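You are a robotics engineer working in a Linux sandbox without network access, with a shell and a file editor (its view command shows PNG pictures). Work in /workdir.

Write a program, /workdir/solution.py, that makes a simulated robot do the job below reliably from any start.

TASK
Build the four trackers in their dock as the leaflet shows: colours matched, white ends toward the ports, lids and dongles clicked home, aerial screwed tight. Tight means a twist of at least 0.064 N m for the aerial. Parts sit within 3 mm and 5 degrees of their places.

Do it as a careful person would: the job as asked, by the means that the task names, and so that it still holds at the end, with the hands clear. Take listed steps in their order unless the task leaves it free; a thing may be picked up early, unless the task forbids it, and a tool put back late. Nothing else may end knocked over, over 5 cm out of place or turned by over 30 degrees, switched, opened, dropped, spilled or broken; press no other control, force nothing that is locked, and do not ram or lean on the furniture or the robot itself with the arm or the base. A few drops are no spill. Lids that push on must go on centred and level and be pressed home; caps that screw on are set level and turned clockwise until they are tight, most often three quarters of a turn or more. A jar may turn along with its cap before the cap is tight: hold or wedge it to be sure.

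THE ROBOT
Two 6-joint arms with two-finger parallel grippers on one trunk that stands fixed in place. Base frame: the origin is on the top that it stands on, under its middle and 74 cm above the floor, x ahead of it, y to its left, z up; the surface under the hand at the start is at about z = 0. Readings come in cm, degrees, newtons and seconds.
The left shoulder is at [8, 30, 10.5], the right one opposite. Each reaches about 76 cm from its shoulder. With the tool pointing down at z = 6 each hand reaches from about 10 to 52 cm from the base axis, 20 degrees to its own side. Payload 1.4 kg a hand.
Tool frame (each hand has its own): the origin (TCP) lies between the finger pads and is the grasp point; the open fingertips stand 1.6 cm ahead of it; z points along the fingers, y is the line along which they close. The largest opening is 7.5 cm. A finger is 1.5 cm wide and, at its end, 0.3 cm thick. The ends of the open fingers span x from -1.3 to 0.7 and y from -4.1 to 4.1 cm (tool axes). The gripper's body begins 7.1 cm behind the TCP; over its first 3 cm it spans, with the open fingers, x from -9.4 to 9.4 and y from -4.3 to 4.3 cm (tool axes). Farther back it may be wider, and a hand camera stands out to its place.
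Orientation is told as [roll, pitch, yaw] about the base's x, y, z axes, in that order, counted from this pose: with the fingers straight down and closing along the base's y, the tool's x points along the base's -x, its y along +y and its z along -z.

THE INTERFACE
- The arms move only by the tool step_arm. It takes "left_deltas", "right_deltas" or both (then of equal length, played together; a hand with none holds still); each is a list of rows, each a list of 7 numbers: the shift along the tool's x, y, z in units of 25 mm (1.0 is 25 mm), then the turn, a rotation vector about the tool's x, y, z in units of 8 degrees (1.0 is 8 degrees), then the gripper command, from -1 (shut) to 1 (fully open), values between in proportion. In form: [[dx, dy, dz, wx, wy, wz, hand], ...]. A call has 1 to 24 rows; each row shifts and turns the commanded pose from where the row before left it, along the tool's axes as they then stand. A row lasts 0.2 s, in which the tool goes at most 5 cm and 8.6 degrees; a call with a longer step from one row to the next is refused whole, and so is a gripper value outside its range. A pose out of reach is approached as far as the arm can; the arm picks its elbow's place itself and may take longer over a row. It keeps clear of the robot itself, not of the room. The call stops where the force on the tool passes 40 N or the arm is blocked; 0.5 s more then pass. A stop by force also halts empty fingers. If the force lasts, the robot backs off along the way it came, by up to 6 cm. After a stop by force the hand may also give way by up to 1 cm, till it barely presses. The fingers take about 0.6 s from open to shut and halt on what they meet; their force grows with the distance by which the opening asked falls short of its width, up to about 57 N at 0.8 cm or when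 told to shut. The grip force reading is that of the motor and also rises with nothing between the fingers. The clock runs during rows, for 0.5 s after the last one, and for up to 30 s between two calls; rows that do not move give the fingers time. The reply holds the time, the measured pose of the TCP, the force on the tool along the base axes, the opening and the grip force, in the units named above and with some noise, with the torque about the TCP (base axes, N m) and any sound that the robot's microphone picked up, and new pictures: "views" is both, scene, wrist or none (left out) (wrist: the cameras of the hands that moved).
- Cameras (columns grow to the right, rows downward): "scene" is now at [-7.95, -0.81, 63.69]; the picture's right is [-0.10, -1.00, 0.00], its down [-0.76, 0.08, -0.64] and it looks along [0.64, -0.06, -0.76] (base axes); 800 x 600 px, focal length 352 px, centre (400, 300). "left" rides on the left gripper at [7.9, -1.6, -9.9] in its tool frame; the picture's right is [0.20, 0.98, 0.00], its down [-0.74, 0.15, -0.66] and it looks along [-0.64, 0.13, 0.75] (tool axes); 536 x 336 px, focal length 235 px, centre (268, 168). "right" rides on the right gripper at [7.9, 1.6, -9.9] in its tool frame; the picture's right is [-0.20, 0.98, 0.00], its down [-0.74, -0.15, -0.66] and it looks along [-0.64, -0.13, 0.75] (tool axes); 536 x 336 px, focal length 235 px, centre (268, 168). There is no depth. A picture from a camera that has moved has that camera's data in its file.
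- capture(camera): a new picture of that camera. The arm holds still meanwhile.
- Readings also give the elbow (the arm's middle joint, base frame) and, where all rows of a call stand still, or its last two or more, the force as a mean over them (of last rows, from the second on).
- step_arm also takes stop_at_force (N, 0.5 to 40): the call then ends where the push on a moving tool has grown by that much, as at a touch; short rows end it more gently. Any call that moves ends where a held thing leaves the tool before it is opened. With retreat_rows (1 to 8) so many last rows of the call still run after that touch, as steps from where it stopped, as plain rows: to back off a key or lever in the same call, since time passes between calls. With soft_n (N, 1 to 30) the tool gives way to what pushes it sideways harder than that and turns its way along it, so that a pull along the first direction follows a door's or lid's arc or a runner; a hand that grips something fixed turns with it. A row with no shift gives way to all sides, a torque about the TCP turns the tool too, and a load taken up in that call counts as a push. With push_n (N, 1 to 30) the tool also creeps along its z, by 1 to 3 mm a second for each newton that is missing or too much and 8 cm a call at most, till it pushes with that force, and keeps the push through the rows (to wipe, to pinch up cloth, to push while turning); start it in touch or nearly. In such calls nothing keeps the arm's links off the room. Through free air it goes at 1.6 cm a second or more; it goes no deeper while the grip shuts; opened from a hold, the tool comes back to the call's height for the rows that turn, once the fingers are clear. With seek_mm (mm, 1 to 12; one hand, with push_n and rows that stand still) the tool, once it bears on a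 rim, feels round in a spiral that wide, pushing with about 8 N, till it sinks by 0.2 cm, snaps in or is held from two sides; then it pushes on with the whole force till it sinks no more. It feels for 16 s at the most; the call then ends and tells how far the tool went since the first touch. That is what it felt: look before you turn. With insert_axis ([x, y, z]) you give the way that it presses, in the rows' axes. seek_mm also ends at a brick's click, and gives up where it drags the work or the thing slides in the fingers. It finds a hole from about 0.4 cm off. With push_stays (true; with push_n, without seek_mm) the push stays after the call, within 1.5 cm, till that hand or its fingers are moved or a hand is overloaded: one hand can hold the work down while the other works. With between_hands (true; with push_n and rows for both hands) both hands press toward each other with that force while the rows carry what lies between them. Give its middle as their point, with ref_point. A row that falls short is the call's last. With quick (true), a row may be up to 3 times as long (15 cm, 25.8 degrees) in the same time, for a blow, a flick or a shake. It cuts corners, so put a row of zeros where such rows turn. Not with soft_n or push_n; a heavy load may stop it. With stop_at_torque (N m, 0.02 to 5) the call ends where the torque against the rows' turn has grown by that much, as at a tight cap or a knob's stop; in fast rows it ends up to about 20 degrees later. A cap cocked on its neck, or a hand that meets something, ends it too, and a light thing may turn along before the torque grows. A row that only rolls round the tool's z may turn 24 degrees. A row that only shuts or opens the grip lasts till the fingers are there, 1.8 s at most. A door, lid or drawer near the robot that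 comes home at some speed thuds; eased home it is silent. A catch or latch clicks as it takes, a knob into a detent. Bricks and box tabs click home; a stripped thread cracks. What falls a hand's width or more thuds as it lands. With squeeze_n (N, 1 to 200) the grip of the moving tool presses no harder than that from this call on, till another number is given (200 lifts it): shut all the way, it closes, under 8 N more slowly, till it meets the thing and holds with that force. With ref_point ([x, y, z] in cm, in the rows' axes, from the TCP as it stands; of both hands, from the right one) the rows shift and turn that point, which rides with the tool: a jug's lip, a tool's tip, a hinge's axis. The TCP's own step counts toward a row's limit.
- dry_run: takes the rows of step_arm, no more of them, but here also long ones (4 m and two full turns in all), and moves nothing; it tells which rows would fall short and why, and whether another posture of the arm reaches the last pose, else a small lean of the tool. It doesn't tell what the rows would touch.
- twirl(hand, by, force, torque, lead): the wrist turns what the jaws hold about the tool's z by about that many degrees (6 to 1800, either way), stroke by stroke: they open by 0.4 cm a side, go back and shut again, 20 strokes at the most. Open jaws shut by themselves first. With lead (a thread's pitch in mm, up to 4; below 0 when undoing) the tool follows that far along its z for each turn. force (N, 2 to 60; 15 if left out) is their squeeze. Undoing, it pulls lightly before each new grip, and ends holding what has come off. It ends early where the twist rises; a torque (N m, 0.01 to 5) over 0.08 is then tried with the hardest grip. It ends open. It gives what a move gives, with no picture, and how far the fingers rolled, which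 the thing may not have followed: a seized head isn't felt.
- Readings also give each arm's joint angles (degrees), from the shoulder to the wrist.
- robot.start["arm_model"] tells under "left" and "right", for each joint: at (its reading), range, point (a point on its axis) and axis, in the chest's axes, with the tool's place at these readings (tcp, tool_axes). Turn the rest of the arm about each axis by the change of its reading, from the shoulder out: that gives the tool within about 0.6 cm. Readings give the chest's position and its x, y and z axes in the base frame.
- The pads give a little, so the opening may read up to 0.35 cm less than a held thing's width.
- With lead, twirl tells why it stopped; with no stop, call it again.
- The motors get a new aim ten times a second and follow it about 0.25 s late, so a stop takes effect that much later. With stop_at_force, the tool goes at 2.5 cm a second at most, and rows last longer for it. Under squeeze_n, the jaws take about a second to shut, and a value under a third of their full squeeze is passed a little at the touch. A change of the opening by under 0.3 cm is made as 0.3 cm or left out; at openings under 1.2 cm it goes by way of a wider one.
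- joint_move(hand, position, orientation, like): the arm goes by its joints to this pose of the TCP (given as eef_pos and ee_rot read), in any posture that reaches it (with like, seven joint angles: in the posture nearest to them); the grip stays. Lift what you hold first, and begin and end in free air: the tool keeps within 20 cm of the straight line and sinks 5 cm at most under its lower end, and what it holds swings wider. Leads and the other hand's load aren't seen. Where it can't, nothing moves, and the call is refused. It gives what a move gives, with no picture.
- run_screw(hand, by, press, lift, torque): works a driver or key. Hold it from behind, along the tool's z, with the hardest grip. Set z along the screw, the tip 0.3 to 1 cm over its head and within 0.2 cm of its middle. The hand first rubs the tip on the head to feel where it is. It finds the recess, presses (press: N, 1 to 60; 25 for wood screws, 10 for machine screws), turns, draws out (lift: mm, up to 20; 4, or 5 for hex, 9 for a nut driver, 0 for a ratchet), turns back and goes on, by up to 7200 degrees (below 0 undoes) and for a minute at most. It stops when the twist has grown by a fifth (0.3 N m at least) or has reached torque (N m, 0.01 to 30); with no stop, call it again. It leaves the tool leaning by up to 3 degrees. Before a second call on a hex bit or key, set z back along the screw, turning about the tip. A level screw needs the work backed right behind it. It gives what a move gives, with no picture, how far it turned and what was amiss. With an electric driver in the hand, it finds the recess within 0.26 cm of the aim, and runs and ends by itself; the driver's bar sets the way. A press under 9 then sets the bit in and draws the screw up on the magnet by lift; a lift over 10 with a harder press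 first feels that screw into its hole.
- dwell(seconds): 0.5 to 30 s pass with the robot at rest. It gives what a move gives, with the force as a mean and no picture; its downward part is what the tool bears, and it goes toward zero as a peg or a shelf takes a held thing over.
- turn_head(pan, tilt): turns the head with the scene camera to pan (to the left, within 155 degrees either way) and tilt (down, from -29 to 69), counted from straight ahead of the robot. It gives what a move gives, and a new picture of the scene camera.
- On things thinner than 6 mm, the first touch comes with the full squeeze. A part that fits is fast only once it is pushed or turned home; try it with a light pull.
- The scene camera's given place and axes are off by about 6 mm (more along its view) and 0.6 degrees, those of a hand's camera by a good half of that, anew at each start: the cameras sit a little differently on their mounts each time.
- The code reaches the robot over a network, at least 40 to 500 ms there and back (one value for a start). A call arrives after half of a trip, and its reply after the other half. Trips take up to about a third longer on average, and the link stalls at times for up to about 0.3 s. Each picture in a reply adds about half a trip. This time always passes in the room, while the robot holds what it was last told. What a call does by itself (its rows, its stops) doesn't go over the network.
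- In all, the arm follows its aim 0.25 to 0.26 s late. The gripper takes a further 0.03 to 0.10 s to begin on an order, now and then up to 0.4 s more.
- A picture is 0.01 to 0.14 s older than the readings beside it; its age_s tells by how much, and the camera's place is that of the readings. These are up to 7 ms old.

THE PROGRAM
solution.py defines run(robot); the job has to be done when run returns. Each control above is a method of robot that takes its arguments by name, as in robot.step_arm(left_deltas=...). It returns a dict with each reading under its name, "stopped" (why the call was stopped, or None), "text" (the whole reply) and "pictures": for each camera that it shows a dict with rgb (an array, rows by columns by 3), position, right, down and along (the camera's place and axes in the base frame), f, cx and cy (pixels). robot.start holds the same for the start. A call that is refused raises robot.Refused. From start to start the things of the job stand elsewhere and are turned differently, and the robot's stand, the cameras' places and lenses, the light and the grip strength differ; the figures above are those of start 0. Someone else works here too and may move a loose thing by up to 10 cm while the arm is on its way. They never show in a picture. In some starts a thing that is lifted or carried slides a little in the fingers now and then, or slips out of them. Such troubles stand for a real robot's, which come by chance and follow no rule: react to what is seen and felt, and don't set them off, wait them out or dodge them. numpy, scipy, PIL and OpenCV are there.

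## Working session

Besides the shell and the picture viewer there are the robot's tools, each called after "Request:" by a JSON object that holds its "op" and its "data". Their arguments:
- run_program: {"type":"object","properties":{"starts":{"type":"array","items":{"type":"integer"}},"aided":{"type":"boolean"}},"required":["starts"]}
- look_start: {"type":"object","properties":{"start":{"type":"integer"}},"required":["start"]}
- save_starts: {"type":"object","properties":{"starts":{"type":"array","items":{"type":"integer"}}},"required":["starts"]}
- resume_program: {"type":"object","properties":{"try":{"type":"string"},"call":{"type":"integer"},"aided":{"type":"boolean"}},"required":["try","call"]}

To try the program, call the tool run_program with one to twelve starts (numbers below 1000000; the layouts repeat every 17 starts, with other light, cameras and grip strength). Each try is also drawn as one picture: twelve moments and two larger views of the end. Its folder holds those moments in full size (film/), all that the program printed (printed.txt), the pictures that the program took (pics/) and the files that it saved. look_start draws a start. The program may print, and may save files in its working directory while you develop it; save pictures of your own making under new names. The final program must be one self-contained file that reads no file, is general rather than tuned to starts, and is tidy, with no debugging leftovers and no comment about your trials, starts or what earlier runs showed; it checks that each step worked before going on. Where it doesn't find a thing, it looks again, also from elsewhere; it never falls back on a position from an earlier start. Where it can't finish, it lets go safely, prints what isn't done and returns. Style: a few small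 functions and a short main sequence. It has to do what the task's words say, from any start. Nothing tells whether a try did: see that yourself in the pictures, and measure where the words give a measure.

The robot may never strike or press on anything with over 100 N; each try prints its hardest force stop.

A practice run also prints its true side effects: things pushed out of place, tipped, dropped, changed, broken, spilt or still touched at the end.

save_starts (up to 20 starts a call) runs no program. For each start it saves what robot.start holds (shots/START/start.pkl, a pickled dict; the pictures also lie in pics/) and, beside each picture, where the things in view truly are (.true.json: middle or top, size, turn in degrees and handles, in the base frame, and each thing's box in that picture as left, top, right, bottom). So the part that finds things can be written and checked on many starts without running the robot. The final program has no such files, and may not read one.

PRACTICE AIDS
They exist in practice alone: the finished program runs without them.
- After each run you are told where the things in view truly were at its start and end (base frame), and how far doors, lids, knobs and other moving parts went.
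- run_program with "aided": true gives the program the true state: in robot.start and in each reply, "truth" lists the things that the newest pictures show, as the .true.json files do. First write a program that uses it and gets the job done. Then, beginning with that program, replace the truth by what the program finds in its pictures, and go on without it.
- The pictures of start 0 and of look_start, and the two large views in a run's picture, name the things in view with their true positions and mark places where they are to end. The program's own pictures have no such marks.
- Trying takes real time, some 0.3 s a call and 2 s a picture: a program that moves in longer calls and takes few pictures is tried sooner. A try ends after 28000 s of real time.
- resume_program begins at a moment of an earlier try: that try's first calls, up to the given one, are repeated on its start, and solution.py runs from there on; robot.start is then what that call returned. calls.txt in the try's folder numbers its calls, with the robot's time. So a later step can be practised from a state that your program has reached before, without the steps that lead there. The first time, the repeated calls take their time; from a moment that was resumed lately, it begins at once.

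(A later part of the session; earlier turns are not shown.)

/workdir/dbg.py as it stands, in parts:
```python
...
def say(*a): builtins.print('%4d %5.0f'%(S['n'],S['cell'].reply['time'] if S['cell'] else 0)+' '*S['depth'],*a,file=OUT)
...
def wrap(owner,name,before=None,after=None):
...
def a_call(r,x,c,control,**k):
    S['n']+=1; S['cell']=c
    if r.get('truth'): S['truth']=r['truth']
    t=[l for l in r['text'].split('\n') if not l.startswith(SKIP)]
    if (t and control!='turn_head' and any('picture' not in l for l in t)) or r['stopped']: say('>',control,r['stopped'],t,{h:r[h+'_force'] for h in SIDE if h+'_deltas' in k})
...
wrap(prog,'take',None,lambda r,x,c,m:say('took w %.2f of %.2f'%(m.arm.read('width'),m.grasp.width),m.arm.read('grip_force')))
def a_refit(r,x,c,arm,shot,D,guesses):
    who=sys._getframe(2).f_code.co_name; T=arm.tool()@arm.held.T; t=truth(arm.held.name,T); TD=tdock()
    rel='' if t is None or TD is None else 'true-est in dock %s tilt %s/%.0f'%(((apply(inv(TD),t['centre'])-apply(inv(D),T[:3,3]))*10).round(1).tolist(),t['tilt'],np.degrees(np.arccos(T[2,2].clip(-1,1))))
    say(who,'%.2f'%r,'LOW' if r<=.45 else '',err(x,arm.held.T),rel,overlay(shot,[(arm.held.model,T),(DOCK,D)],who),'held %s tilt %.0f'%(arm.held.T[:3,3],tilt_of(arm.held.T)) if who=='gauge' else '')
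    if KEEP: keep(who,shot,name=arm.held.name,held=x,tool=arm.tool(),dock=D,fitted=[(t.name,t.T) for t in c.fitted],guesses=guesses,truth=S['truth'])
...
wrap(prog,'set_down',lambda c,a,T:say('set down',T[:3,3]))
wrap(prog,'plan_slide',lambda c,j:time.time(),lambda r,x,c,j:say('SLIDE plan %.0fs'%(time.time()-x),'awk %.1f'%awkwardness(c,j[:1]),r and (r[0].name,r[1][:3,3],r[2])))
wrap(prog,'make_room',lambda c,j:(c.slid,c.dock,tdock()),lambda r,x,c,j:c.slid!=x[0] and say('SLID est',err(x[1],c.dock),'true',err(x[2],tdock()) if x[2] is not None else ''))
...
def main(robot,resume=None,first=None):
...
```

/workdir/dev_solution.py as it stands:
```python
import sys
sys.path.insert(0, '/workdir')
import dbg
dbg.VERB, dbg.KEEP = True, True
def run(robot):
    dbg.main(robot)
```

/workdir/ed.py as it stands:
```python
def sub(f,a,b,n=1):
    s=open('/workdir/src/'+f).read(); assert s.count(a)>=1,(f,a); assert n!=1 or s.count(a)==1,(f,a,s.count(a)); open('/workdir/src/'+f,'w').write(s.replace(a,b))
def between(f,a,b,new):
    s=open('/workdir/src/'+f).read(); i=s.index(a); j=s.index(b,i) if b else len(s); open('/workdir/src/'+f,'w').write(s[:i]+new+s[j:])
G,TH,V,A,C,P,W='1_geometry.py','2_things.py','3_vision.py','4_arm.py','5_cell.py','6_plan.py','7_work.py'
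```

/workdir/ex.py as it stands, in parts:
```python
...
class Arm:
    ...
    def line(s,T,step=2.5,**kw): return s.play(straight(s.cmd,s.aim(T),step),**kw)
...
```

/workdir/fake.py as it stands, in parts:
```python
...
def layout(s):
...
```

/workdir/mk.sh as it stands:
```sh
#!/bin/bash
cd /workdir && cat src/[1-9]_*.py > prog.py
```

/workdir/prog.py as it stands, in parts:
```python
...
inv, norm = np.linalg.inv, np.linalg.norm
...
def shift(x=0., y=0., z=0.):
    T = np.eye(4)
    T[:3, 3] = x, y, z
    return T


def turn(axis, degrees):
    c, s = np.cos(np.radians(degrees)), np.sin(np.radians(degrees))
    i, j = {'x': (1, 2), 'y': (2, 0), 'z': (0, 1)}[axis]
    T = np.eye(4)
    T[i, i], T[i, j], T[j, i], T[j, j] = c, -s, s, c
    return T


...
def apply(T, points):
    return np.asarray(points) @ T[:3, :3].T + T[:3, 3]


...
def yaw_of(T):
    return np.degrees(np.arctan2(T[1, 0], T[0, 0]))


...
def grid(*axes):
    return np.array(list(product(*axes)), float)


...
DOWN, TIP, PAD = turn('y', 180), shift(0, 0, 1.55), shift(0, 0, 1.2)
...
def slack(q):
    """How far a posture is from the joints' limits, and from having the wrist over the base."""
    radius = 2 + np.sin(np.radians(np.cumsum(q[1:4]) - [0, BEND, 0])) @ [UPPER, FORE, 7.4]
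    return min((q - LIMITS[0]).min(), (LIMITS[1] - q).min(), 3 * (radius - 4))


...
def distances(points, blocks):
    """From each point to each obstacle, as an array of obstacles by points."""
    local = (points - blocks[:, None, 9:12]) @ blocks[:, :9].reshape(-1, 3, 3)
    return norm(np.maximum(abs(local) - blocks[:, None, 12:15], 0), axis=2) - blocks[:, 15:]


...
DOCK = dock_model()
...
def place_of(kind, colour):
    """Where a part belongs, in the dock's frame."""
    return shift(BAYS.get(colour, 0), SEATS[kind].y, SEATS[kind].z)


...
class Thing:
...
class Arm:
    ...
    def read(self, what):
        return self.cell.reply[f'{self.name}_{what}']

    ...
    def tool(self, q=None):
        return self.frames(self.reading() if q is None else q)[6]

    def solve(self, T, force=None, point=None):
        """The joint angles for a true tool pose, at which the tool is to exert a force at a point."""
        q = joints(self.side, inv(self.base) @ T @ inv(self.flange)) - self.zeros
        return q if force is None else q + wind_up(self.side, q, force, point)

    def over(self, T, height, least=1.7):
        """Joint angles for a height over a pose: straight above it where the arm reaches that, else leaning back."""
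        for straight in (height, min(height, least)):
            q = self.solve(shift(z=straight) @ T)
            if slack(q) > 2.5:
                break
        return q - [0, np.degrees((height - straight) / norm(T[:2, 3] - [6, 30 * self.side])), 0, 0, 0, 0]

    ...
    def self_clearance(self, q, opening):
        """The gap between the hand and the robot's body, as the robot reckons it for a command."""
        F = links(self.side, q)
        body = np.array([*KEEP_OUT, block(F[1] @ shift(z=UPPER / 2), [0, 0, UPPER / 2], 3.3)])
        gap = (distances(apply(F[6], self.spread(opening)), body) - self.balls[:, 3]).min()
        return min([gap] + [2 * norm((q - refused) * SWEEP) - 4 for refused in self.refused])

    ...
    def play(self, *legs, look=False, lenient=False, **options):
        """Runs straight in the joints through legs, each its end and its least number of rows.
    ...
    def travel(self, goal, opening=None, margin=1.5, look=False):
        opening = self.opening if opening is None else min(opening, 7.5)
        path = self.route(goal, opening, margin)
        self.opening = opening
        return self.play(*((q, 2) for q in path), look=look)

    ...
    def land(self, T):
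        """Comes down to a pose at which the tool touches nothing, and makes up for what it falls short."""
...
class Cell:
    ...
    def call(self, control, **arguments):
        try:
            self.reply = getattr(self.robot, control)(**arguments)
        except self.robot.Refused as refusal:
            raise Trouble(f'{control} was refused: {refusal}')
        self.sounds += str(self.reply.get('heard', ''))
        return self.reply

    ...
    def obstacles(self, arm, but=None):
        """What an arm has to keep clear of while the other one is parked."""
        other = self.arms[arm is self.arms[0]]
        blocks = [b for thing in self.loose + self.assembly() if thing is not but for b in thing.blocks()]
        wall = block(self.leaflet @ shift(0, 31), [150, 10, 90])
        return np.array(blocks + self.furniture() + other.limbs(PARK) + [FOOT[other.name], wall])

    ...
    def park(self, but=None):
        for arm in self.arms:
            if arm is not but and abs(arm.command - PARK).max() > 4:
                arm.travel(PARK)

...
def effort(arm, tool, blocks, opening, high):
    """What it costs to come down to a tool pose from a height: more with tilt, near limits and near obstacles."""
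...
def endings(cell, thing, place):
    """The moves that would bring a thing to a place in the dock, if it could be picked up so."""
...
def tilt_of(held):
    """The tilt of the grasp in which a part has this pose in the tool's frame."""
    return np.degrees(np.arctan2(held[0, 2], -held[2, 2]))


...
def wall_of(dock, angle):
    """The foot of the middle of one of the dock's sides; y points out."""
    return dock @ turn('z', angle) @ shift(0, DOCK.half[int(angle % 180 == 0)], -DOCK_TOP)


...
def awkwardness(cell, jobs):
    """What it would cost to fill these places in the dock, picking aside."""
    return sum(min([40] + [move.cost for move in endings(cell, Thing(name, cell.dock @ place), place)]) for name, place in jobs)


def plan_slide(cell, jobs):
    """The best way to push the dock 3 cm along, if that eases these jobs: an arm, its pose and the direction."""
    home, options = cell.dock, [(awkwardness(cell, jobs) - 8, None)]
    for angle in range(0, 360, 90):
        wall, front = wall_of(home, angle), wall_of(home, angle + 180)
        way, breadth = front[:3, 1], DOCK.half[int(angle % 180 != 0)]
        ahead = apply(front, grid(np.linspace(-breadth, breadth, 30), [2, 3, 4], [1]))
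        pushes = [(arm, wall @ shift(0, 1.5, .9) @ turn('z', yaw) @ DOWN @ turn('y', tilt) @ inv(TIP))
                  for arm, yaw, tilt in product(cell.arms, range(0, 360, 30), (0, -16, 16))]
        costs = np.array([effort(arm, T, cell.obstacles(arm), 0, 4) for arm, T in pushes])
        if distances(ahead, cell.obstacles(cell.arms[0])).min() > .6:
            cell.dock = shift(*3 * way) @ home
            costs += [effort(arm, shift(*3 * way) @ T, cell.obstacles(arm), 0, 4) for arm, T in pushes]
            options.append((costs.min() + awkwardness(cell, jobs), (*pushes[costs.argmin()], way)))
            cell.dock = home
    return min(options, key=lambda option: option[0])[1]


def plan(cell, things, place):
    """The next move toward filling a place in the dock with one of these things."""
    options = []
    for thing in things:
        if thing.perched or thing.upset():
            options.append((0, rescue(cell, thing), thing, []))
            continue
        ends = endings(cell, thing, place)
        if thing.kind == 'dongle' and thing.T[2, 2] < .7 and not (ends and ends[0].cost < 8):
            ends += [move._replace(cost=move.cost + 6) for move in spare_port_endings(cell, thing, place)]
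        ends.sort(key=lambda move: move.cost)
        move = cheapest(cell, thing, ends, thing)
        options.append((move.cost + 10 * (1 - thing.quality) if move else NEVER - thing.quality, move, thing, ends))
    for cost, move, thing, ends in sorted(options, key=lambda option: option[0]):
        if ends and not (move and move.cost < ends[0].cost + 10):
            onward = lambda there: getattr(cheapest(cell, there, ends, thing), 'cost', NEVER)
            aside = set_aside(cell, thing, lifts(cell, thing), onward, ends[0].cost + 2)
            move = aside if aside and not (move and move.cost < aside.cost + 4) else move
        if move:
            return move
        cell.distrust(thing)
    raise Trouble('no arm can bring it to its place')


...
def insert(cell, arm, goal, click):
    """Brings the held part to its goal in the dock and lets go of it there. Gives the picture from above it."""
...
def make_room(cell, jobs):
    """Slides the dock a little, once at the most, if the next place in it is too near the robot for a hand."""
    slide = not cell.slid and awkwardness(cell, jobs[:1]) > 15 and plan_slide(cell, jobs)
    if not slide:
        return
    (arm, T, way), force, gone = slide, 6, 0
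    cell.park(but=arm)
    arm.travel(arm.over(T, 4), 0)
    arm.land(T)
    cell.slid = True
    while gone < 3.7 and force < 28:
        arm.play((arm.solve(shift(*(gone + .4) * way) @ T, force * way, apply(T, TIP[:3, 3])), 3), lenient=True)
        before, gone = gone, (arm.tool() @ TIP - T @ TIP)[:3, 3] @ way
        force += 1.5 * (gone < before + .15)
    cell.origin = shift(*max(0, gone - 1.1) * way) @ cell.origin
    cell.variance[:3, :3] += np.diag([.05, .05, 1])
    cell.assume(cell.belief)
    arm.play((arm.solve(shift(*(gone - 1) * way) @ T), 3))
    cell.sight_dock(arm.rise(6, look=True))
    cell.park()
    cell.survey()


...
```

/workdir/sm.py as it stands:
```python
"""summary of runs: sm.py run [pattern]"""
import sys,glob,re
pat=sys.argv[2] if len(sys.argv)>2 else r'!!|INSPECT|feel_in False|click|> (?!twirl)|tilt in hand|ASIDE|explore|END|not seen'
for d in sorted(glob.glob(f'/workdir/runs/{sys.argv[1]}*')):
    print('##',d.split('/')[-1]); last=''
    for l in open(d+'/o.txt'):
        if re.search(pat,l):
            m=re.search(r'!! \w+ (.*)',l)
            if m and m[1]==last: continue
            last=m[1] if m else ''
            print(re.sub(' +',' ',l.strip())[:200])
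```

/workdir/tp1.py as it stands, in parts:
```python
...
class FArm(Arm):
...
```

```bash
cd /workdir; sed -i 's/def a_refit(r,x,c,arm,shot,D,guesses):/def a_refit(r,x,c,arm,shot,D,guesses,enough=.45):/' dbg.py; grep -v "dock resid" runs/049_start234/o.txt | head -70 | cut -c1-230
```

```text
 258   777 === install ('dongle', 'blue') 10.5 real 1s
 258   777   plan 1.3s right ('dongle', 'blue') [ 21.4 -26.6   0.6] q0.94 yaw 270 tilt -66 0 cost 10.5   [-10.5   4.4] 
 259   784   notice im1 gone [] new []
 260   786    straddle q0.66 mm [0.3, 0.1, -0.5] deg [0.0, -0.1, 0.0] im2
 264   791   straddle moved mm [0.3, 0.1, -0.5] deg [0.0, -0.1, 0.0] true-est [2.0, 2.4, -0.6] yaw 21/21 tilt 90 landed mm [-1.2, 0.7, 0.1] deg [-0.1, 0.4, 0.0]
 266   794  took w 1.69 of 1.78 38.1
 280   814   touch True 6
 281   815    gauge 1.00  mm [0.2, -17.0, 11.7] deg [-63.8, 0.0, 0.0] true-est in dock [-0.4, -0.5, -0.1] tilt 1/1 im3 held [-0.18  0.02  3.1 ] tilt -2
 283   820   sight 0.76  mm [0.0, 0.0, -0.0] deg [0.0, -0.0, 0.0] true-est in dock [0.0, -1.1, 0.1] tilt 1/0 im4 
 284   823   sight 1.00  mm [-0.0, -0.0, 0.1] deg [0.4, 0.0, 0.0] true-est in dock [-0.5, -1.4, -0.4] tilt 0/0 im5 
 285   825   sight 0.93  mm [-0.0, 0.0, 0.0] deg [0.3, 0.0, 0.0] true-est in dock [0.1, -1.2, -0.4] tilt 1/0 im6 
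 287   836  feel_in True mm [0.6, 0.5, 0.0] deg [0.3, -0.9, -0.0]
 290   840  INSPECT ('dongle', 'blue') ok agreed 1.00 mm [0.0, 0.9, -0.4] deg [0.1, 0.4, 0.1] TRUE off [0.0, 0.0, -0.0] yaw -1 tilt 0 im7
 290   840   plan 0.1s right ('dongle', 'blue') [ 28.4 -19.    3.8] q1.00 yaw 450 tilt 16 16 cost 13.4   [10.5  4.4] 
 292   847   notice im8 gone [] new []
 293   849    straddle q0.90 mm [0.1, 0.0, 0.0] deg [0.0, -0.1, -0.2] im9
 296   853   straddle moved mm [0.1, 0.0, 0.0] deg [0.0, -0.1, -0.2] true-est [0.2, 2.2, -0.1] yaw 179/179 tilt 0 landed mm [-0.4, -0.4, 1.0] deg [0.2, 0.2, 0.2]
 298   856  took w 1.69 of 1.78 44.5
 300   862   sight 1.00  mm [0.0, -0.3, -0.1] deg [-0.2, -0.0, -0.0] true-est in dock [-0.1, 0.8, -0.0] tilt 1/0 im10 
 301   865   sight 1.00  mm [-0.0, -0.0, -0.0] deg [0.3, 0.0, -0.0] true-est in dock [-0.0, -0.1, -0.1] tilt 1/1 im11 
 302   867   sight 1.00  mm [-0.0, 0.0, -0.0] deg [0.1, 0.0, -0.0] true-est in dock [0.2, 0.1, 0.4] tilt 1/1 im12 
 303   870   > step_arm None ["right hand out of reach, approached as far as the arm can: row 6 (row 6: the arm would meet the robot's body; short by 0.3 cm and 1.0 degrees)"] {'right': [3.9, 5.0, 7.5]}
 305   876  feel_in False mm [12.5, -0.6, 9.1] deg [-0.1, -1.9, 1.8]
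 306   876   gauge 0.94  mm [-0.1, 0.4, -0.5] deg [0.6, 0.4, 0.2] true-est in dock [-0.2, 0.0, 0.5] tilt 2/2 im13 held [-0.42  0.01  2.82] tilt 17
 307   878  > step_arm None ["right hand out of reach, approached as far as the arm can: row 2 (row 2: the arm would meet the robot's body; short by 0.8 cm and 1.0 degrees)"] {'right': [2.3, 2.1, 8.3]}
 309   880   sight 1.00  mm [0.1, -0.0, 0.0] deg [-0.1, -0.1, 0.0] true-est in dock [-0.1, 0.0, 1.1] tilt 3/2 im14 
 310   883   sight 0.92  mm [0.0, 0.0, 0.0] deg [-0.1, -0.0, 0.0] true-est in dock [-0.3, 0.1, 0.3] tilt 1/1 im15 
 311   885   sight 0.90  mm [-0.0, -0.0, -0.0] deg [-0.1, 0.0, 0.0] true-est in dock [-0.3, -0.0, 0.7] tilt 1/1 im16 
 312   890   > step_arm stopped in row 20 (right hand): the force on the tool passed its limit at 40 N (the readings are from after the stop); the commanded pose is now the measured one ['stops so far: 1, the hardest at 40 N', 'st
 313   891   > joint_move None ['stops so far: 1, the hardest at 40 N'] {}
 313   891  feel_in False mm [4.8, 8.6, 12.1] deg [-12.9, 8.5, 0.6]
 314   892   > step_arm None ['stops so far: 1, the hardest at 40 N'] {'right': [0.8, 0.7, 0.4]}
 314   892   gauge 1.00  mm [0.1, 4.5, -1.7] deg [-19.5, -0.1, -0.9] true-est in dock [-0.8, 3.5, 3.7] tilt 12/33 im17 held [-0.9  -0.01  2.86] tilt -3
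 315   893  > step_arm None ['stops so far: 1, the hardest at 40 N'] {'right': [0.4, -0.9, 0.4]}
 316   895  > step_arm None ['stops so far: 1, the hardest at 40 N'] {'right': [-0.2, 0.1, -0.9]}
 316   895   sight 0.57  mm [0.0, -0.0, -0.0] deg [-0.0, -0.1, 0.0] true-est in dock [-0.5, 3.4, 3.0] tilt 10/31 im18 
 317   897  > step_arm None ["right hand out of reach, approached as far as the arm can: row 5 (row 5: the arm would meet the robot's body; short by 0.3 cm and 3.0 degrees)", 'stops so far: 1, the hardest at 40 N'] {'right': [0.3,
 318   898  > joint_move None ['stops so far: 1, the hardest at 40 N'] {}
 318   898 !! install the right arm stopped: out of reach
 318   898 PRINT Trying again: the right arm stopped: out of reach.
 318   898 recover
 319   899  > step_arm None ['stops so far: 1, the hardest at 40 N'] {'right': [0.2, -0.8, -1.7]}
 319   899  set down [29.5  0.   2.2]
 320   902   > step_arm None ['stops so far: 1, the hardest at 40 N'] {'right': [-0.8, -0.7, -0.4]}
 321   905   > step_arm None ['stops so far: 1, the hardest at 40 N'] {'right': [-0.1, 0.5, -0.3]}
 322   906   > step_arm None ['stops so far: 1, the hardest at 40 N'] {'right': [0.4, -0.6, 0.0]}
 323   907   > step_arm None ['stops so far: 1, the hardest at 40 N'] {'right': [0.1, -0.1, -0.6]}
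 324   908   > step_arm None ['stops so far: 1, the hardest at 40 N'] {'right': [-1.1, -1.1, -1.6]}
 325   912  > step_arm None ['stops so far: 1, the hardest at 40 N'] {'right': [-0.1, 0.5, 1.2]}
 326   916 > step_arm None ['stops so far: 1, the hardest at 40 N'] {'left': [1.0, -0.9, 0.5]}
 327   921 > step_arm None ['stops so far: 1, the hardest at 40 N'] {'left': [0.3, -1.0, -1.1]}
 328   923 > step_arm None ['stops so far: 1, the hardest at 40 N'] {'left': [1.0, -0.8, 0.3]}
 329   928 > step_arm None ['stops so far: 1, the hardest at 40 N'] {'left': [-1.7, 1.8, -0.2]}
 329   928 dock not seen im19
 329   928 FALLEN 6.7s ('dongle', 'blue') merit 0.50 table [28.11 -0.78  0.59] up [ 0. -1.  0.] from [-1. -1.] true-est [-0.1, 1.8, 0.1] yaw -59/121 tilt 90 im20 im21 im22
 330   938 > step_arm None ['stops so far: 1, the hardest at 40 N'] {'left': [1.0, 0.1, 0.8]}
 335   951 survey 6 dock mm [0.4, 1.6, 0.0] deg [0.0, 0.0, 0.1] bdon:0.88 gdon:0.86 rdon:0.84 rac:0.79 ydon:0.77 bat:0.62
 335   951 === install ('dongle', 'blue') 10.5 real 112s
 335   951   plan 1.3s right ('dongle', 'blue') [28.3 -0.8  0.6] q0.88 yaw 270 tilt 66 0 cost 11.1   [-10.5   4.4] 
 336   960   > step_arm None ['stops so far: 1, the hardest at 40 N'] {'right': [0.4, 0.8, 1.1]}
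 336   960   notice im23 gone [] new []
 337   962    > step_arm None ['stops so far: 1, the hardest at 40 N'] {'right': [0.7, 0.6, 0.6]}
 337   962    straddle q0.86 mm [-0.6, -0.3, 0.7] deg [-0.0, 0.2, -0.0] im24
 338   964    > step_arm None ['stops so far: 1, the hardest at 40 N'] {'right': [-1.0, 0.9, 1.4]}
 338   964   straddle moved mm [-0.6, -0.3, 0.7] deg [-0.0, 0.2, -0.0] true-est [-1.1, 1.2, -0.8] yaw -59/121 tilt 90 landed mm [0.3, -0.8, 0.1] deg [0.0, -0.1, -0.1]
 339   966   > step_arm None ['stops so far: 1, the hardest at 40 N'] {'right': [0.6, 0.5, 1.2]}
 340   967   > step_arm None ['stops so far: 1, the hardest at 40 N'] {'right': [0.0, 0.2, -1.1]}
 340   967  took w 1.69 of 1.78 43.5
 341   971   > step_arm None ['stops so far: 1, the hardest at 40 N'] {'right': [0.5, 0.0, 0.5]}
 342   973   > step_arm None ['stops so far: 1, the hardest at 40 N'] {'right': [-0.2, 0.2, 0.1]}
```

```bash
cd /workdir; export OMP_NUM_THREADS=1; cat > t18.py <<'EOF'
from tp1 import *
class FCell(Cell):
    def __init__(c,s):
        W,L,out=layout(s); c.arms=[FArm(c,n) for n in SIDE]; c.dock,c.leaflet=W,L; c.loose=[Thing(*o) for o in out]; c.setbacks=0; c.distrusted=[]; c.fitted=[]
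for s in map(int,sys.argv[1:]):
    c=FCell(s); todo = [AERIAL, *product(('shell', 'battery', 'lid', 'dongle'), BAYS)]
    cramped = lambda colour: norm(abs(apply(c.dock, [BAYS.get(colour, 0), PORT_Y, 0])[:2] - [6, 0]) - [0, 30])
    todo.sort(key=lambda job: (list(SEATS).index(job[0]), cramped(job[1]))); line=[]
    while todo:
        jobs = [(job if job in STOCK else (job[0], None), place_of(*job)) for job in todo]
        name,place=jobs[0]; E=endings(c,Thing(name,c.dock@place),place); m=E[0] if E else None
        own=m.arm.self_clearance(m.arm.solve(shift(z=SEATS[name[0]].rest)@c.dock@m.goal@m.final.T),m.final.width) if m else -9
        line.append('%.0f'%(m.cost if m else 99)+('(%.1f)'%own if own<1.5 else ''))
        if not m or m.cost>7:
            r=plan_slide(c,jobs); line.append('SLIDE[%s]'%(r and (r[0].name,r[2].round(1).tolist()),))
            if r: c.dock=shift(*2.6*r[2])@c.dock; line.append('%.0f'%awkwardness(c,jobs[:1]))
        c.fitted.append(Thing(name,place)); t=next((t for t in c.loose if t.name==name),None)
        if t: c.loose.remove(t)
        todo.pop(0)
    print(s,' '.join(line),flush=True)
EOF
(python3 t18.py 0 1 2 3 4 5 6 7 8 > a.txt &  python3 t18.py 9 10 11 12 13 14 15 16 > b.txt; wait); cat a.txt b.txt
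```

```text
0 0 0 0 0 0 0 0 0 0 0 0 0 0 0 0 0 0
1 0 0 0 0 0 0 0 0 0 0 0 0 0 0 0 0 0
2 0 0 0 0 0 0 0 0 0 0 0 0 0 0 0 0 0
3 0 0 0 0 0 0 0 0 0 0 0 0 0 0 0 0 0
4 0 0 0 0 0 0 0 0 0 0 0 0 0 0 0 0 0
5 0 0 0 0 0 0 0 0 0 0 0 0 0 0 0 0 0
6 0 0 0 0 0 0 0 0 0 0 0 0 0 0 0 0 0
7 0 0 0 0 0 0 0 0 0 0 0 0 0 0 0 0 0
8 0 0 0 0 0 0 0 0 0 0 0 0 0 0 0 0 0
9 0 0 0 0 0 0 0 0 0 0 0 0 0 0 0 0 0
10 0 0 0 0 0 0 0 0 0 0 0 0 0 0 0 0 0
11 0 0 0 0 0 0 0 0 0 0 0 0 0 1 0 0 0
12 0 0 0 0 0 0(1.4) 0 0 0 0 0 0 0 0 0 0 0
13 0 0 0 0 0 0 0 0 0 0 0 0 0 28(-0.3) SLIDE[('right', [1.0, -0.0, 0.0])] 11 0 0 0
14 0 0 1 0 0 0 0 0 0 0 0 0 0 0 1 1 1
15 0 0 0 0 0 0 0 0 0 0 0 0 0 0 0 0 0
16 0 0 0 0 0 0 0 0 0 0 0 0 0 0 0 0 0
```

```bash
cd /workdir; export OMP_NUM_THREADS=1; cat > t19.py <<'EOF'
from t17 import *
c=FCell(13); W=c.dock; print(W[:3,3],yaw_of(W))
place=place_of('dongle','blue'); name=('dongle','blue')
for d in ((0,0),(2.6,0),(3,0),(3.5,0),(4,0),(4.5,0),(0,1.5),(0,2),(0,2.5),(2,1),(2,2),(2.5,2.5),(3,1.5)):
    c.dock=shift(*d)@W; E=endings(c,Thing(name,c.dock@place),place); seen=set(); out=[]
    for m in E:
        if (m.arm.name,m.final.yaw%180) not in seen:
            seen.add((m.arm.name,m.final.yaw%180)); q=m.arm.solve(shift(z=.55)@c.dock@m.goal@m.final.T)
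            out.append('%s y%d t%d c%.0f own%.1f sl%.0f'%(m.arm.name[0],m.final.yaw,m.final.tilt,m.cost,m.arm.self_clearance(q,m.final.width),slack(q)))
    print(d,' | '.join(out))
EOF
python3 t19.py; ls runs/046_start234/film | head -20
```

```text
[ 17.9 -14.5   2.5] -180.0
(0, 0) r y270 t16 c28 own-0.3 sl13
(2.6, 0) r y180 t8 c11 own0.4 sl16 | l y90 t-31 c14 own0.4 sl51 | r y270 t24 c17 own0.3 sl11
(3, 0) r y180 t8 c6 own0.7 sl16 | l y90 t-31 c10 own0.6 sl51 | r y270 t24 c13 own0.6 sl11
(3.5, 0) r y180 t0 c2 own1.0 sl17 | l y90 t-31 c7 own1.0 sl51 | r y270 t24 c9 own0.8 sl11
(4, 0) r y180 t0 c0 own1.4 sl18 | l y90 t-31 c5 own1.3 sl51 | r y270 t24 c7 own1.0 sl11
(4.5, 0) r y180 t0 c0 own1.9 sl18 | l y90 t-31 c5 own1.7 sl51 | r y270 t16 c6 own0.7 sl14
(0, 1.5) r y180 t16 c6 own0.8 sl16 | r y270 t16 c7 own0.7 sl14
(0, 2) r y180 t8 c1 own1.3 sl17 | r y270 t16 c4 own1.0 sl14
(0, 2.5) r y180 t8 c1 own1.8 sl18 | l y90 t-16 c1 own2.1 sl27 | r y270 t16 c3 own1.3 sl14
(2, 1) l y90 t-24 c5 own0.9 sl40 | r y180 t8 c6 own0.7 sl17 | r y270 t24 c9 own0.9 sl10
(2, 2) r y180 t0 c0 own1.5 sl18 | l y90 t-24 c3 own1.8 sl41 | r y270 t16 c3 own1.1 sl14
(2.5, 2.5) r y180 t0 c0 own2.1 sl19 | l y90 t-16 c1 own2.2 sl27 | r y270 t16 c3 own1.5 sl14 | l y0 t16 c6 own1.9 sl7
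(3, 1.5) r y180 t0 c0 own1.6 sl18 | l y90 t-24 c3 own1.7 sl40 | r y270 t16 c4 own1.0 sl14
00_0s.png
01_138s.png
02_813s.png
03_1288s.png
04_1575s.png
05_1688s.png
06_1890s.png
07_2020s.png
08_2152s.png
09_2407s.png
10_2414s.png
11_2628s.png
```

View /workdir/runs/049_start234/film.png

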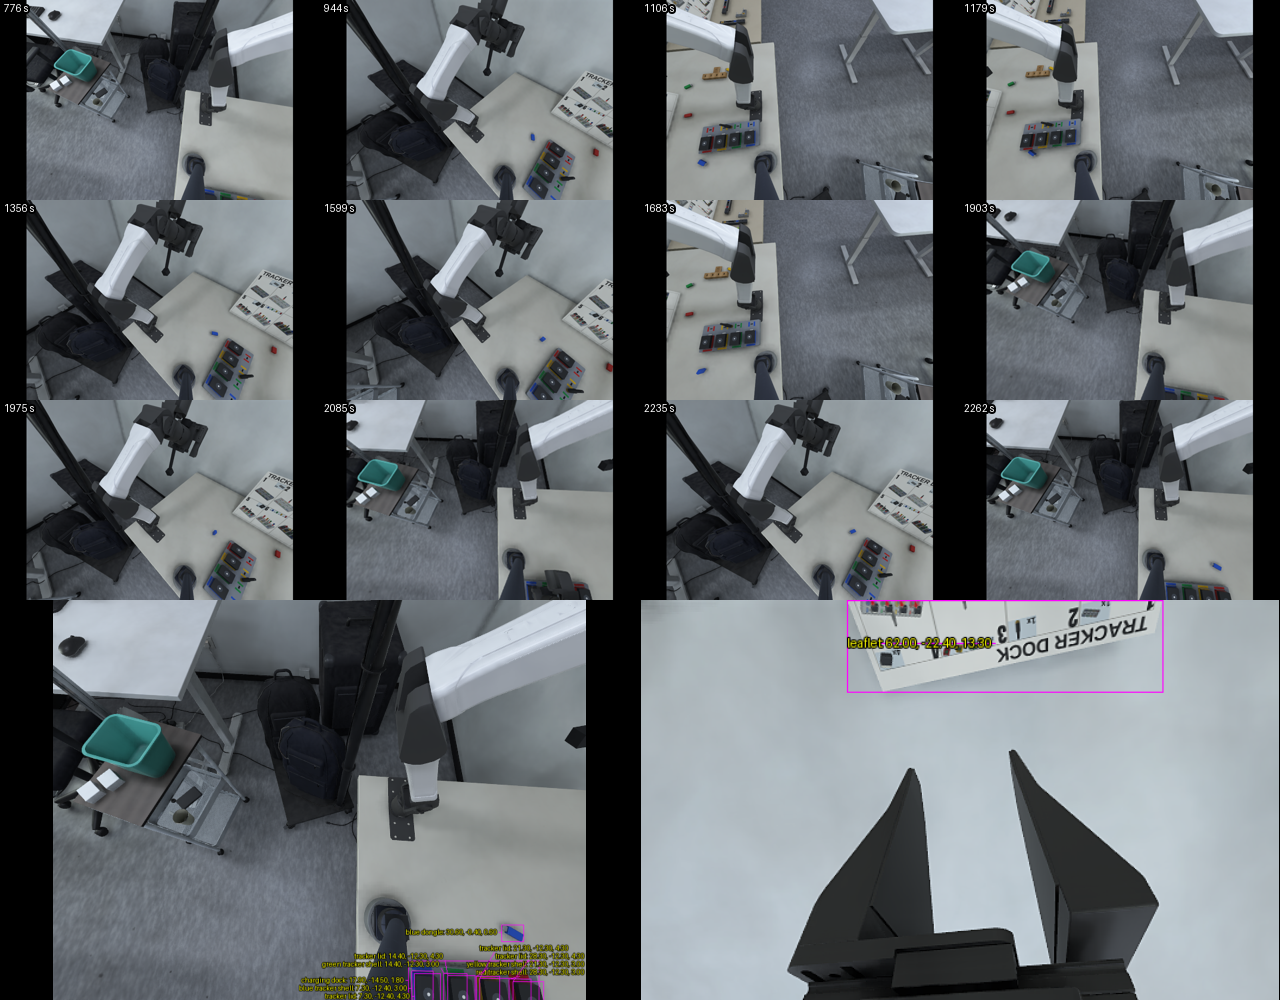

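```bash
cd /workdir; export OMP_NUM_THREADS=1; cat > e1.py <<'EOF'
from ed import *
between(P,"def plan_slide(cell, jobs):","def plan(cell, things, place):","""def plan_slide(cell, jobs):
    \"\"\"The best way to push the dock a little along, if that eases these jobs: an arm, its pose, the direction and how far.\"\"\"
    home, options = cell.dock, [(awkwardness(cell, jobs) - 3, None)]
    for angle, length in product(range(0, 360, 90), (2, 3.5)):
        wall, front = wall_of(home, angle), wall_of(home, angle + 180)
        way, breadth = front[:3, 1], DOCK.half[int(angle % 180 != 0)]
        swept = apply(front, grid(np.linspace(-breadth, breadth, 30), [length / 2, length], [1]))
        if distances(swept, cell.obstacles(cell.arms[0])).min() > .5:
            pushes = [(arm, wall @ shift(0, 1.5, .9) @ turn('z', yaw) @ DOWN @ turn('y', tilt) @ inv(TIP))
                      for arm, yaw, tilt in product(cell.arms, range(0, 360, 30), (0, -16, 16))]
            costs = np.array([effort(arm, T, cell.obstacles(arm), 0, 4) for arm, T in pushes])
            cell.dock = shift(*length * way) @ home
            costs += [effort(arm, shift(*length * way) @ T, cell.obstacles(arm), 0, 4) for arm, T in pushes]
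            options.append((costs.min() / 4 + length + awkwardness(cell, jobs), (*pushes[costs.argmin()], way, length)))
            cell.dock = home
    return min(options, key=lambda option: option[0])[1]


""")
sub(W,"awkwardness(cell, jobs[:1]) > 15","awkwardness(cell, jobs[:1]) > 6")
sub(W,"(arm, T, way), force, gone = slide, 6, 0","(arm, T, way, length), force, gone = slide, 6, 0")
sub(W,"while gone < 3.7 and force < 28:","while gone < length + 1 and force < 28:")
sub(P,"picking aside.","leaving the picking aside.")
EOF
python3 e1.py; ./mk.sh; sed -i 's/r\[2\].round(1).tolist())/r[2].round(1).tolist(),r[3])/; s/2.6\*r\[2\]/r[3]*r[2]/' t18.py; time python3 t18.py 13; sed -i "s/r\[1\]\[:3,3\],r\[2\])/r[1][:3,3],r[2],r[3])/" dbg.py; sed -i "s/if not l.startswith(SKIP)\]/if not l.startswith(SKIP+('stops so far',))]/" dbg.py
```

```text
13 0 0 0 0 0 0 0 0 0 0 0 0 0 28(-0.3) SLIDE[('right', [0.0, 1.0, 0.0], 2)] 1 0 0 0
real	0m8.126s
user	0m8.053s
sys	0m0.068s
```

Request:
{"op": "resume_program", "data": {"try": "046_start234", "call": 258, "aided": true}}

```text
start 234: the program ran to its end; ended at 1128 s after 167 calls; force stops 0; side effects: none; picture: runs/050_start234/film.png
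truly, at the start (base frame, cm): charging dock middle [17.9, -14.5, 1.8], turned -180.0 degrees; red tracker shell middle [25.7, -3.4, 1.0], turned -92.0 degrees; battery middle [46.8, 16.3, 0.8], turned 40.0 degrees; yellow tracker shell middle [47.4, 27.9, 1.0], turned 61.0 degrees; battery middle [25.6, 11.3, 0.8], turned 93.0 degrees; green tracker shell middle [14.2, 14.2, 1.0], turned 98.0 degrees; battery middle [29.0, 4.1, 0.8], turned 167.0 degrees; blue tracker shell middle [52.1, 8.6, 1.0], turned 91.0 degrees; battery middle [43.6, -15.2, 0.8], turned -89.0 degrees; tracker lid middle [47.5, -62.3, 0.7], turned 58.0 degrees; red dongle middle [44.2, -29.0, 0.6], turned -83.0 degrees; tracker lid middle [31.5, -31.3, 0.7], turned -177.0 degrees; yellow dongle middle [24.6, -58.0, 0.6], turned -120.0 degrees; tracker lid middle [45.0, -21.7, 0.7], turned -81.0 degrees; green dongle middle [47.9, -48.4, 0.6], turned 117.0 degrees; tracker lid middle [32.0, -47.0, 0.7], turned -65.0 degrees
truly, at the end (base frame, cm): charging dock middle [18.1, -11.0, 1.8], turned -175.0 degrees; red tracker shell middle [28.3, -7.9, 3.0], turned -175.0 degrees; yellow tracker shell middle [21.3, -8.5, 3.0], turned -175.0 degrees; green tracker shell middle [14.4, -9.2, 3.0], turned -175.0 degrees; blue tracker shell middle [7.4, -9.8, 3.0], turned -175.0 degrees; tracker lid middle [28.3, -7.9, 4.3], turned -175.0 degrees; tracker lid middle [14.4, -9.2, 4.3], turned 5.0 degrees; tracker lid middle [21.3, -8.5, 4.3], turned 5.0 degrees; tracker lid middle [7.4, -9.8, 4.3], turned 5.0 degrees; leaflet middle [63.1, -18.2, 13.3], turned -88.0 degrees
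calls 425 fitted 17 real 238s
```

```bash
cd /workdir; grep -v "dock resid" runs/050_start234/o.txt | head -12 | cut -c1-230; python3 sm.py 050_start234 | cut -c1-200 | head -50; sed -n 1,40p runs/050_start234/calls.txt | cut -c1-150 | tail -32; ls runs/050_start234/ov | head -3
```

```text
 258   777  SLIDE plan 4s awk 11.8 ('right', array([ 17.85, -22.61,   2.45]), array([-0.,  1.,  0.]), 2)
 283   826  survey 6 dock mm [0.5, 1.5, 0.0] deg [0.0, 0.0, -0.1] bdon:0.93 rdon:0.88 gdon:0.83 ydon:0.77 rac:0.76 bat:0.62
 283   826 SLID est mm [-2.2, -34.7, 0.0] deg [0.0, 0.0, 4.9] true 
 283   826 === install ('dongle', 'blue') 10.5 real 32s
 283   826   plan 0.4s right ('dongle', 'blue') [ 21.3 -26.6   0.6] q0.93 yaw 270 tilt -66 8 cost 5.4   [10.5  4.4] 
 284   835   notice im1 gone [] new []
 285   838    straddle q0.61 mm [0.2, -0.1, 0.3] deg [-0.0, 0.1, 0.0] im2
 288   841   straddle moved mm [0.2, -0.1, 0.3] deg [-0.0, 0.1, 0.0] true-est [2.1, 2.4, -0.5] yaw 21/21 tilt 90 landed mm [-0.6, -0.3, 1.1] deg [0.4, 0.4, 0.0]
 290   844  took w 1.71 of 1.78 37.6
 304   869   touch True 5
 305   870    gauge 0.93  mm [0.7, -18.6, 15.1] deg [-71.5, -0.1, 0.1] true-est in dock [-0.4, -0.4, -0.1] tilt 1/1 im3 held [-0.6   0.07  3.07] tilt 6
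 307   874   sight 0.54  mm [-0.0, 0.1, -0.0] deg [0.1, 0.0, 0.0] true-est in dock [-0.9, -1.0, -0.1] tilt 0/0 im4 
## 050_start234
313 896 > step_arm None ['heard: snap'] {'right': [0.9, -0.8, 11.3]}
314 897 click True 2 mm [1.5, 0.9, 0.2] deg [0.1, -0.4, 0.2]
317 901 INSPECT ('dongle', 'blue') ok agreed 1.00 mm [0.3, 0.5, -0.3] deg [0.4, 0.2, -0.0] TRUE off [0.2, -0.0, -0.0] yaw 1 tilt 0 im9
343 962 feel_in False mm [-0.8, 0.7, 9.8] deg [-0.1, 0.1, -0.3]
353 988 > step_arm None ['heard: snap'] {'right': [1.6, -1.4, 14.7]}
354 989 click True 3 mm [1.1, 1.3, -0.3] deg [0.5, -0.4, -0.2]
357 993 INSPECT ('dongle', 'green') ok agreed 0.92 mm [0.7, 0.7, -0.5] deg [0.3, 0.3, -0.4] TRUE off [1.0, 0.0, -0.0] yaw 0 tilt 0 im20
390 1059 > step_arm None ['heard: snap'] {'right': [1.1, -2.6, 12.1]}
391 1060 click True 2 mm [-1.6, 0.3, -1.0] deg [1.1, -0.1, 0.4]
394 1064 INSPECT ('dongle', 'yellow') ok agreed 0.96 mm [-0.9, 0.0, 0.1] deg [-1.5, -0.4, -0.0] TRUE off [0.6, -0.8, -0.0] yaw 0 tilt 2 im28
420 1119 > step_arm None ['heard: snap'] {'right': [1.5, -2.6, 13.6]}
421 1120 click True 2 mm [-2.0, 1.1, -0.1] deg [0.8, 0.3, -0.1]
424 1124 INSPECT ('dongle', 'red') ok agreed 0.92 mm [-0.9, -0.0, 0.1] deg [-1.3, -0.7, -0.3] TRUE off [0.4, -0.7, -0.0] yaw 0 tilt 2 im36
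425 1128 END real 238s
9 36.6 s step_arm
10 39.7 s step_arm
11 44.9 s step_arm
12 47.2 s step_arm
13 49.9 s step_arm
14 55.3 s step_arm
15 59.6 s step_arm
16 65.3 s step_arm
17 69.1 s step_arm
18 73.8 s step_arm
19 77.6 s step_arm
20 79.9 s step_arm
21 82.2 s step_arm
22 86.0 s step_arm
23 88.2 s turn_head
24 89.9 s turn_head
25 92.2 s turn_head
26 95.1 s turn_head
27 98.6 s turn_head
28 108.9 s step_arm
29 111.3 s step_arm
30 113.4 s step_arm
31 114.2 s step_arm
32 116.0 s step_arm
33 117.4 s step_arm
34 121.9 s step_arm
35 124.4 s step_arm
36 126.8 s step_arm
37 131.3 s step_arm
38 132.3 s step_arm
39 133.3 s step_arm
40 134.7 s step_arm
001.jpg
002.jpg
003.jpg
```

```bash
cd /workdir; export OMP_NUM_THREADS=1; cat > e1.py <<'EOF'
from ed import *
between(W,"    (arm, T, way, length), force, gone = slide, 6, 0","    cell.origin = shift","""    (arm, T, way, length), force, aim, gone = slide, 4, 1, 0
    cell.park(but=arm)
    arm.travel(arm.over(T, 4), 0)
    arm.land(T)
    cell.slid = True
    while gone < length + .7 and force < 28:
        arm.play((arm.solve(shift(*aim * way) @ T, force * way, apply(T, TIP[:3, 3])), 3), lenient=True)
        gone = (arm.tool() @ TIP - T @ TIP)[:3, 3] @ way
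        aim, force = (aim, force + 1) if gone < aim - .1 else (aim + .3, force)
""")
sub(W,"max(0, gone - 1.1)","max(0, gone - .9)")
EOF
python3 e1.py; ./mk.sh; cat > solution.py <<'EOF'
import sys
sys.path.insert(0, '/workdir')
import dbg
from dbg import *
dbg.VERB, dbg.KEEP = True, True
dbg.STOP=lambda c,n:True
def after(r,x,arm,*legs,**k):
    if k.get('lenient'):
        f=sys._getframe(2).f_locals; arm.cell.call('capture',camera='right') if 0 else 0
        say('step',f['aim'],f['force'],(arm.tool()@TIP-f['T']@TIP)[:3,3],arm.read('force'),tilt_of(arm.tool()@DOWN@DOWN))
wrap(Arm,'play',None,after)
def run(robot):
    dbg.main(robot,'/workdir/runs/046_start234/ck/258.pkl')
EOF
```

```text
(no output)
```

Request:
{"op": "resume_program", "data": {"try": "046_start234", "call": 258, "aided": true}}

```text
start 234: the program ran to its end; ended at 831 s after 27 calls; force stops 0; side effects: none; picture: runs/051_start234/film.png
truly, at the start (base frame, cm): charging dock middle [17.9, -14.5, 1.8], turned -180.0 degrees; red tracker shell middle [25.7, -3.4, 1.0], turned -92.0 degrees; battery middle [46.8, 16.3, 0.8], turned 40.0 degrees; yellow tracker shell middle [47.4, 27.9, 1.0], turned 61.0 degrees; battery middle [25.6, 11.3, 0.8], turned 93.0 degrees; green tracker shell middle [14.2, 14.2, 1.0], turned 98.0 degrees; battery middle [29.0, 4.1, 0.8], turned 167.0 degrees; blue tracker shell middle [52.1, 8.6, 1.0], turned 91.0 degrees; battery middle [43.6, -15.2, 0.8], turned -89.0 degrees; tracker lid middle [47.5, -62.3, 0.7], turned 58.0 degrees; red dongle middle [44.2, -29.0, 0.6], turned -83.0 degrees; tracker lid middle [31.5, -31.3, 0.7], turned -177.0 degrees; yellow dongle middle [24.6, -58.0, 0.6], turned -120.0 degrees; tracker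 lid middle [45.0, -21.7, 0.7], turned -81.0 degrees; green dongle middle [47.9, -48.4, 0.6], turned 117.0 degrees; tracker lid middle [32.0, -47.0, 0.7], turned -65.0 degrees
truly, at the end (base frame, cm): charging dock middle [18.0, -12.5, 1.8], turned -179.0 degrees; red tracker shell middle [28.4, -10.2, 3.0], turned -179.0 degrees; yellow tracker shell middle [21.4, -10.3, 3.0], turned -179.0 degrees; green tracker shell middle [14.5, -10.4, 3.0], turned -179.0 degrees; blue tracker shell middle [7.5, -10.6, 3.0], turned -179.0 degrees; tracker lid middle [28.4, -10.2, 4.3], turned -179.0 degrees; tracker lid middle [14.5, -10.4, 4.3], turned 1.0 degrees; tracker lid middle [21.4, -10.3, 4.3], turned 1.0 degrees; tracker lid middle [7.5, -10.6, 4.3], turned 1.0 degrees; leaflet middle [62.0, -22.4, 13.3], turned -89.0 degrees
calls 285 fitted 13 real 37s
```

```bash
cd /workdir; grep -v "dock resid" runs/051_start234/o.txt | head -50 | cut -c1-130
```

```text
 258   777  SLIDE plan 6s awk 11.8 ('right', array([ 17.85, -22.61,   2.45]), array([-0.,  1.,  0.]), 2)
 262   793  step 1 4 [0.01 0.74 0.08] [1.1, -8.4, 3.1] 0.7978746152162255
 263   795  step 1 5 [0.03 0.73 0.08] [1.0, -8.1, 2.5] 0.7734502430106975
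 264   796  step 1 6 [0.05 0.74 0.07] [-0.4, -8.3, 2.7] 0.5997914924388582
 265   797  step 1 7 [0.06 0.76 0.09] [1.5, -7.8, 3.5] 0.8592900971890045
 266   798  step 1 8 [0.08 0.76 0.09] [-0.4, -9.1, 2.8] 0.8589834706663476
 267   799  step 1 9 [0.1  0.79 0.1 ] [0.4, -10.1, 3.0] 0.8599591715435259
 268   801  step 1 10 [0.12 0.82 0.1 ] [-0.1, -12.9, 3.5] 0.8970795357007688
 269   802  step 1 11 [0.1  0.84 0.1 ] [-0.5, -13.3, 1.9] 0.896667064301861
 270   803  step 1 12 [0.12 0.85 0.11] [-0.2, -13.6, 2.4] 0.896786695104316
 271   804  step 1 13 [0.13 0.87 0.1 ] [-0.9, -16.2, 3.1] 0.8979221766857851
 272   805  step 1 14 [0.17 0.91 0.11] [-1.6, -15.7, 3.0] 0.933440037880764
 273   807  step 1.3 14 [0.21 1.45 0.11] [-0.5, -9.9, -2.9] 0.9249898347726665
 274   808  step 1.6 14 [0.3  1.96 0.1 ] [-0.6, -15.9, 1.9] 1.1832771051221957
 275   809  step 1.9000000000000001 14 [0.34 2.13 0.1 ] [-1.0, -17.7, 3.5] 1.0958850235377027
 276   810  step 2.2 14 [0.37 2.61 0.13] [0.9, -14.3, 2.8] 1.2421985433542557
 277   812  step 2.5 14 [0.43 2.93 0.13] [1.1, -14.6, 1.6] 1.4775325600914406
 285   830  survey 6 dock mm [-0.0, 1.9, 0.0] deg [0.0, 0.0, -0.3] bdon:0.92 rdon:0.87 gdon:0.85 ydon:0.77 rac:0.77 bat:0.62
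 285   830 SLID est mm [-1.6, -19.3, 0.0] deg [0.0, 0.0, 0.6] true 
 285   830 === install ('dongle', 'blue') 10.5 real 37s
 285   830 END real 37s
```

```bash
cd /workdir; cp dev_solution.py solution.py
```

```text
(no output)
```

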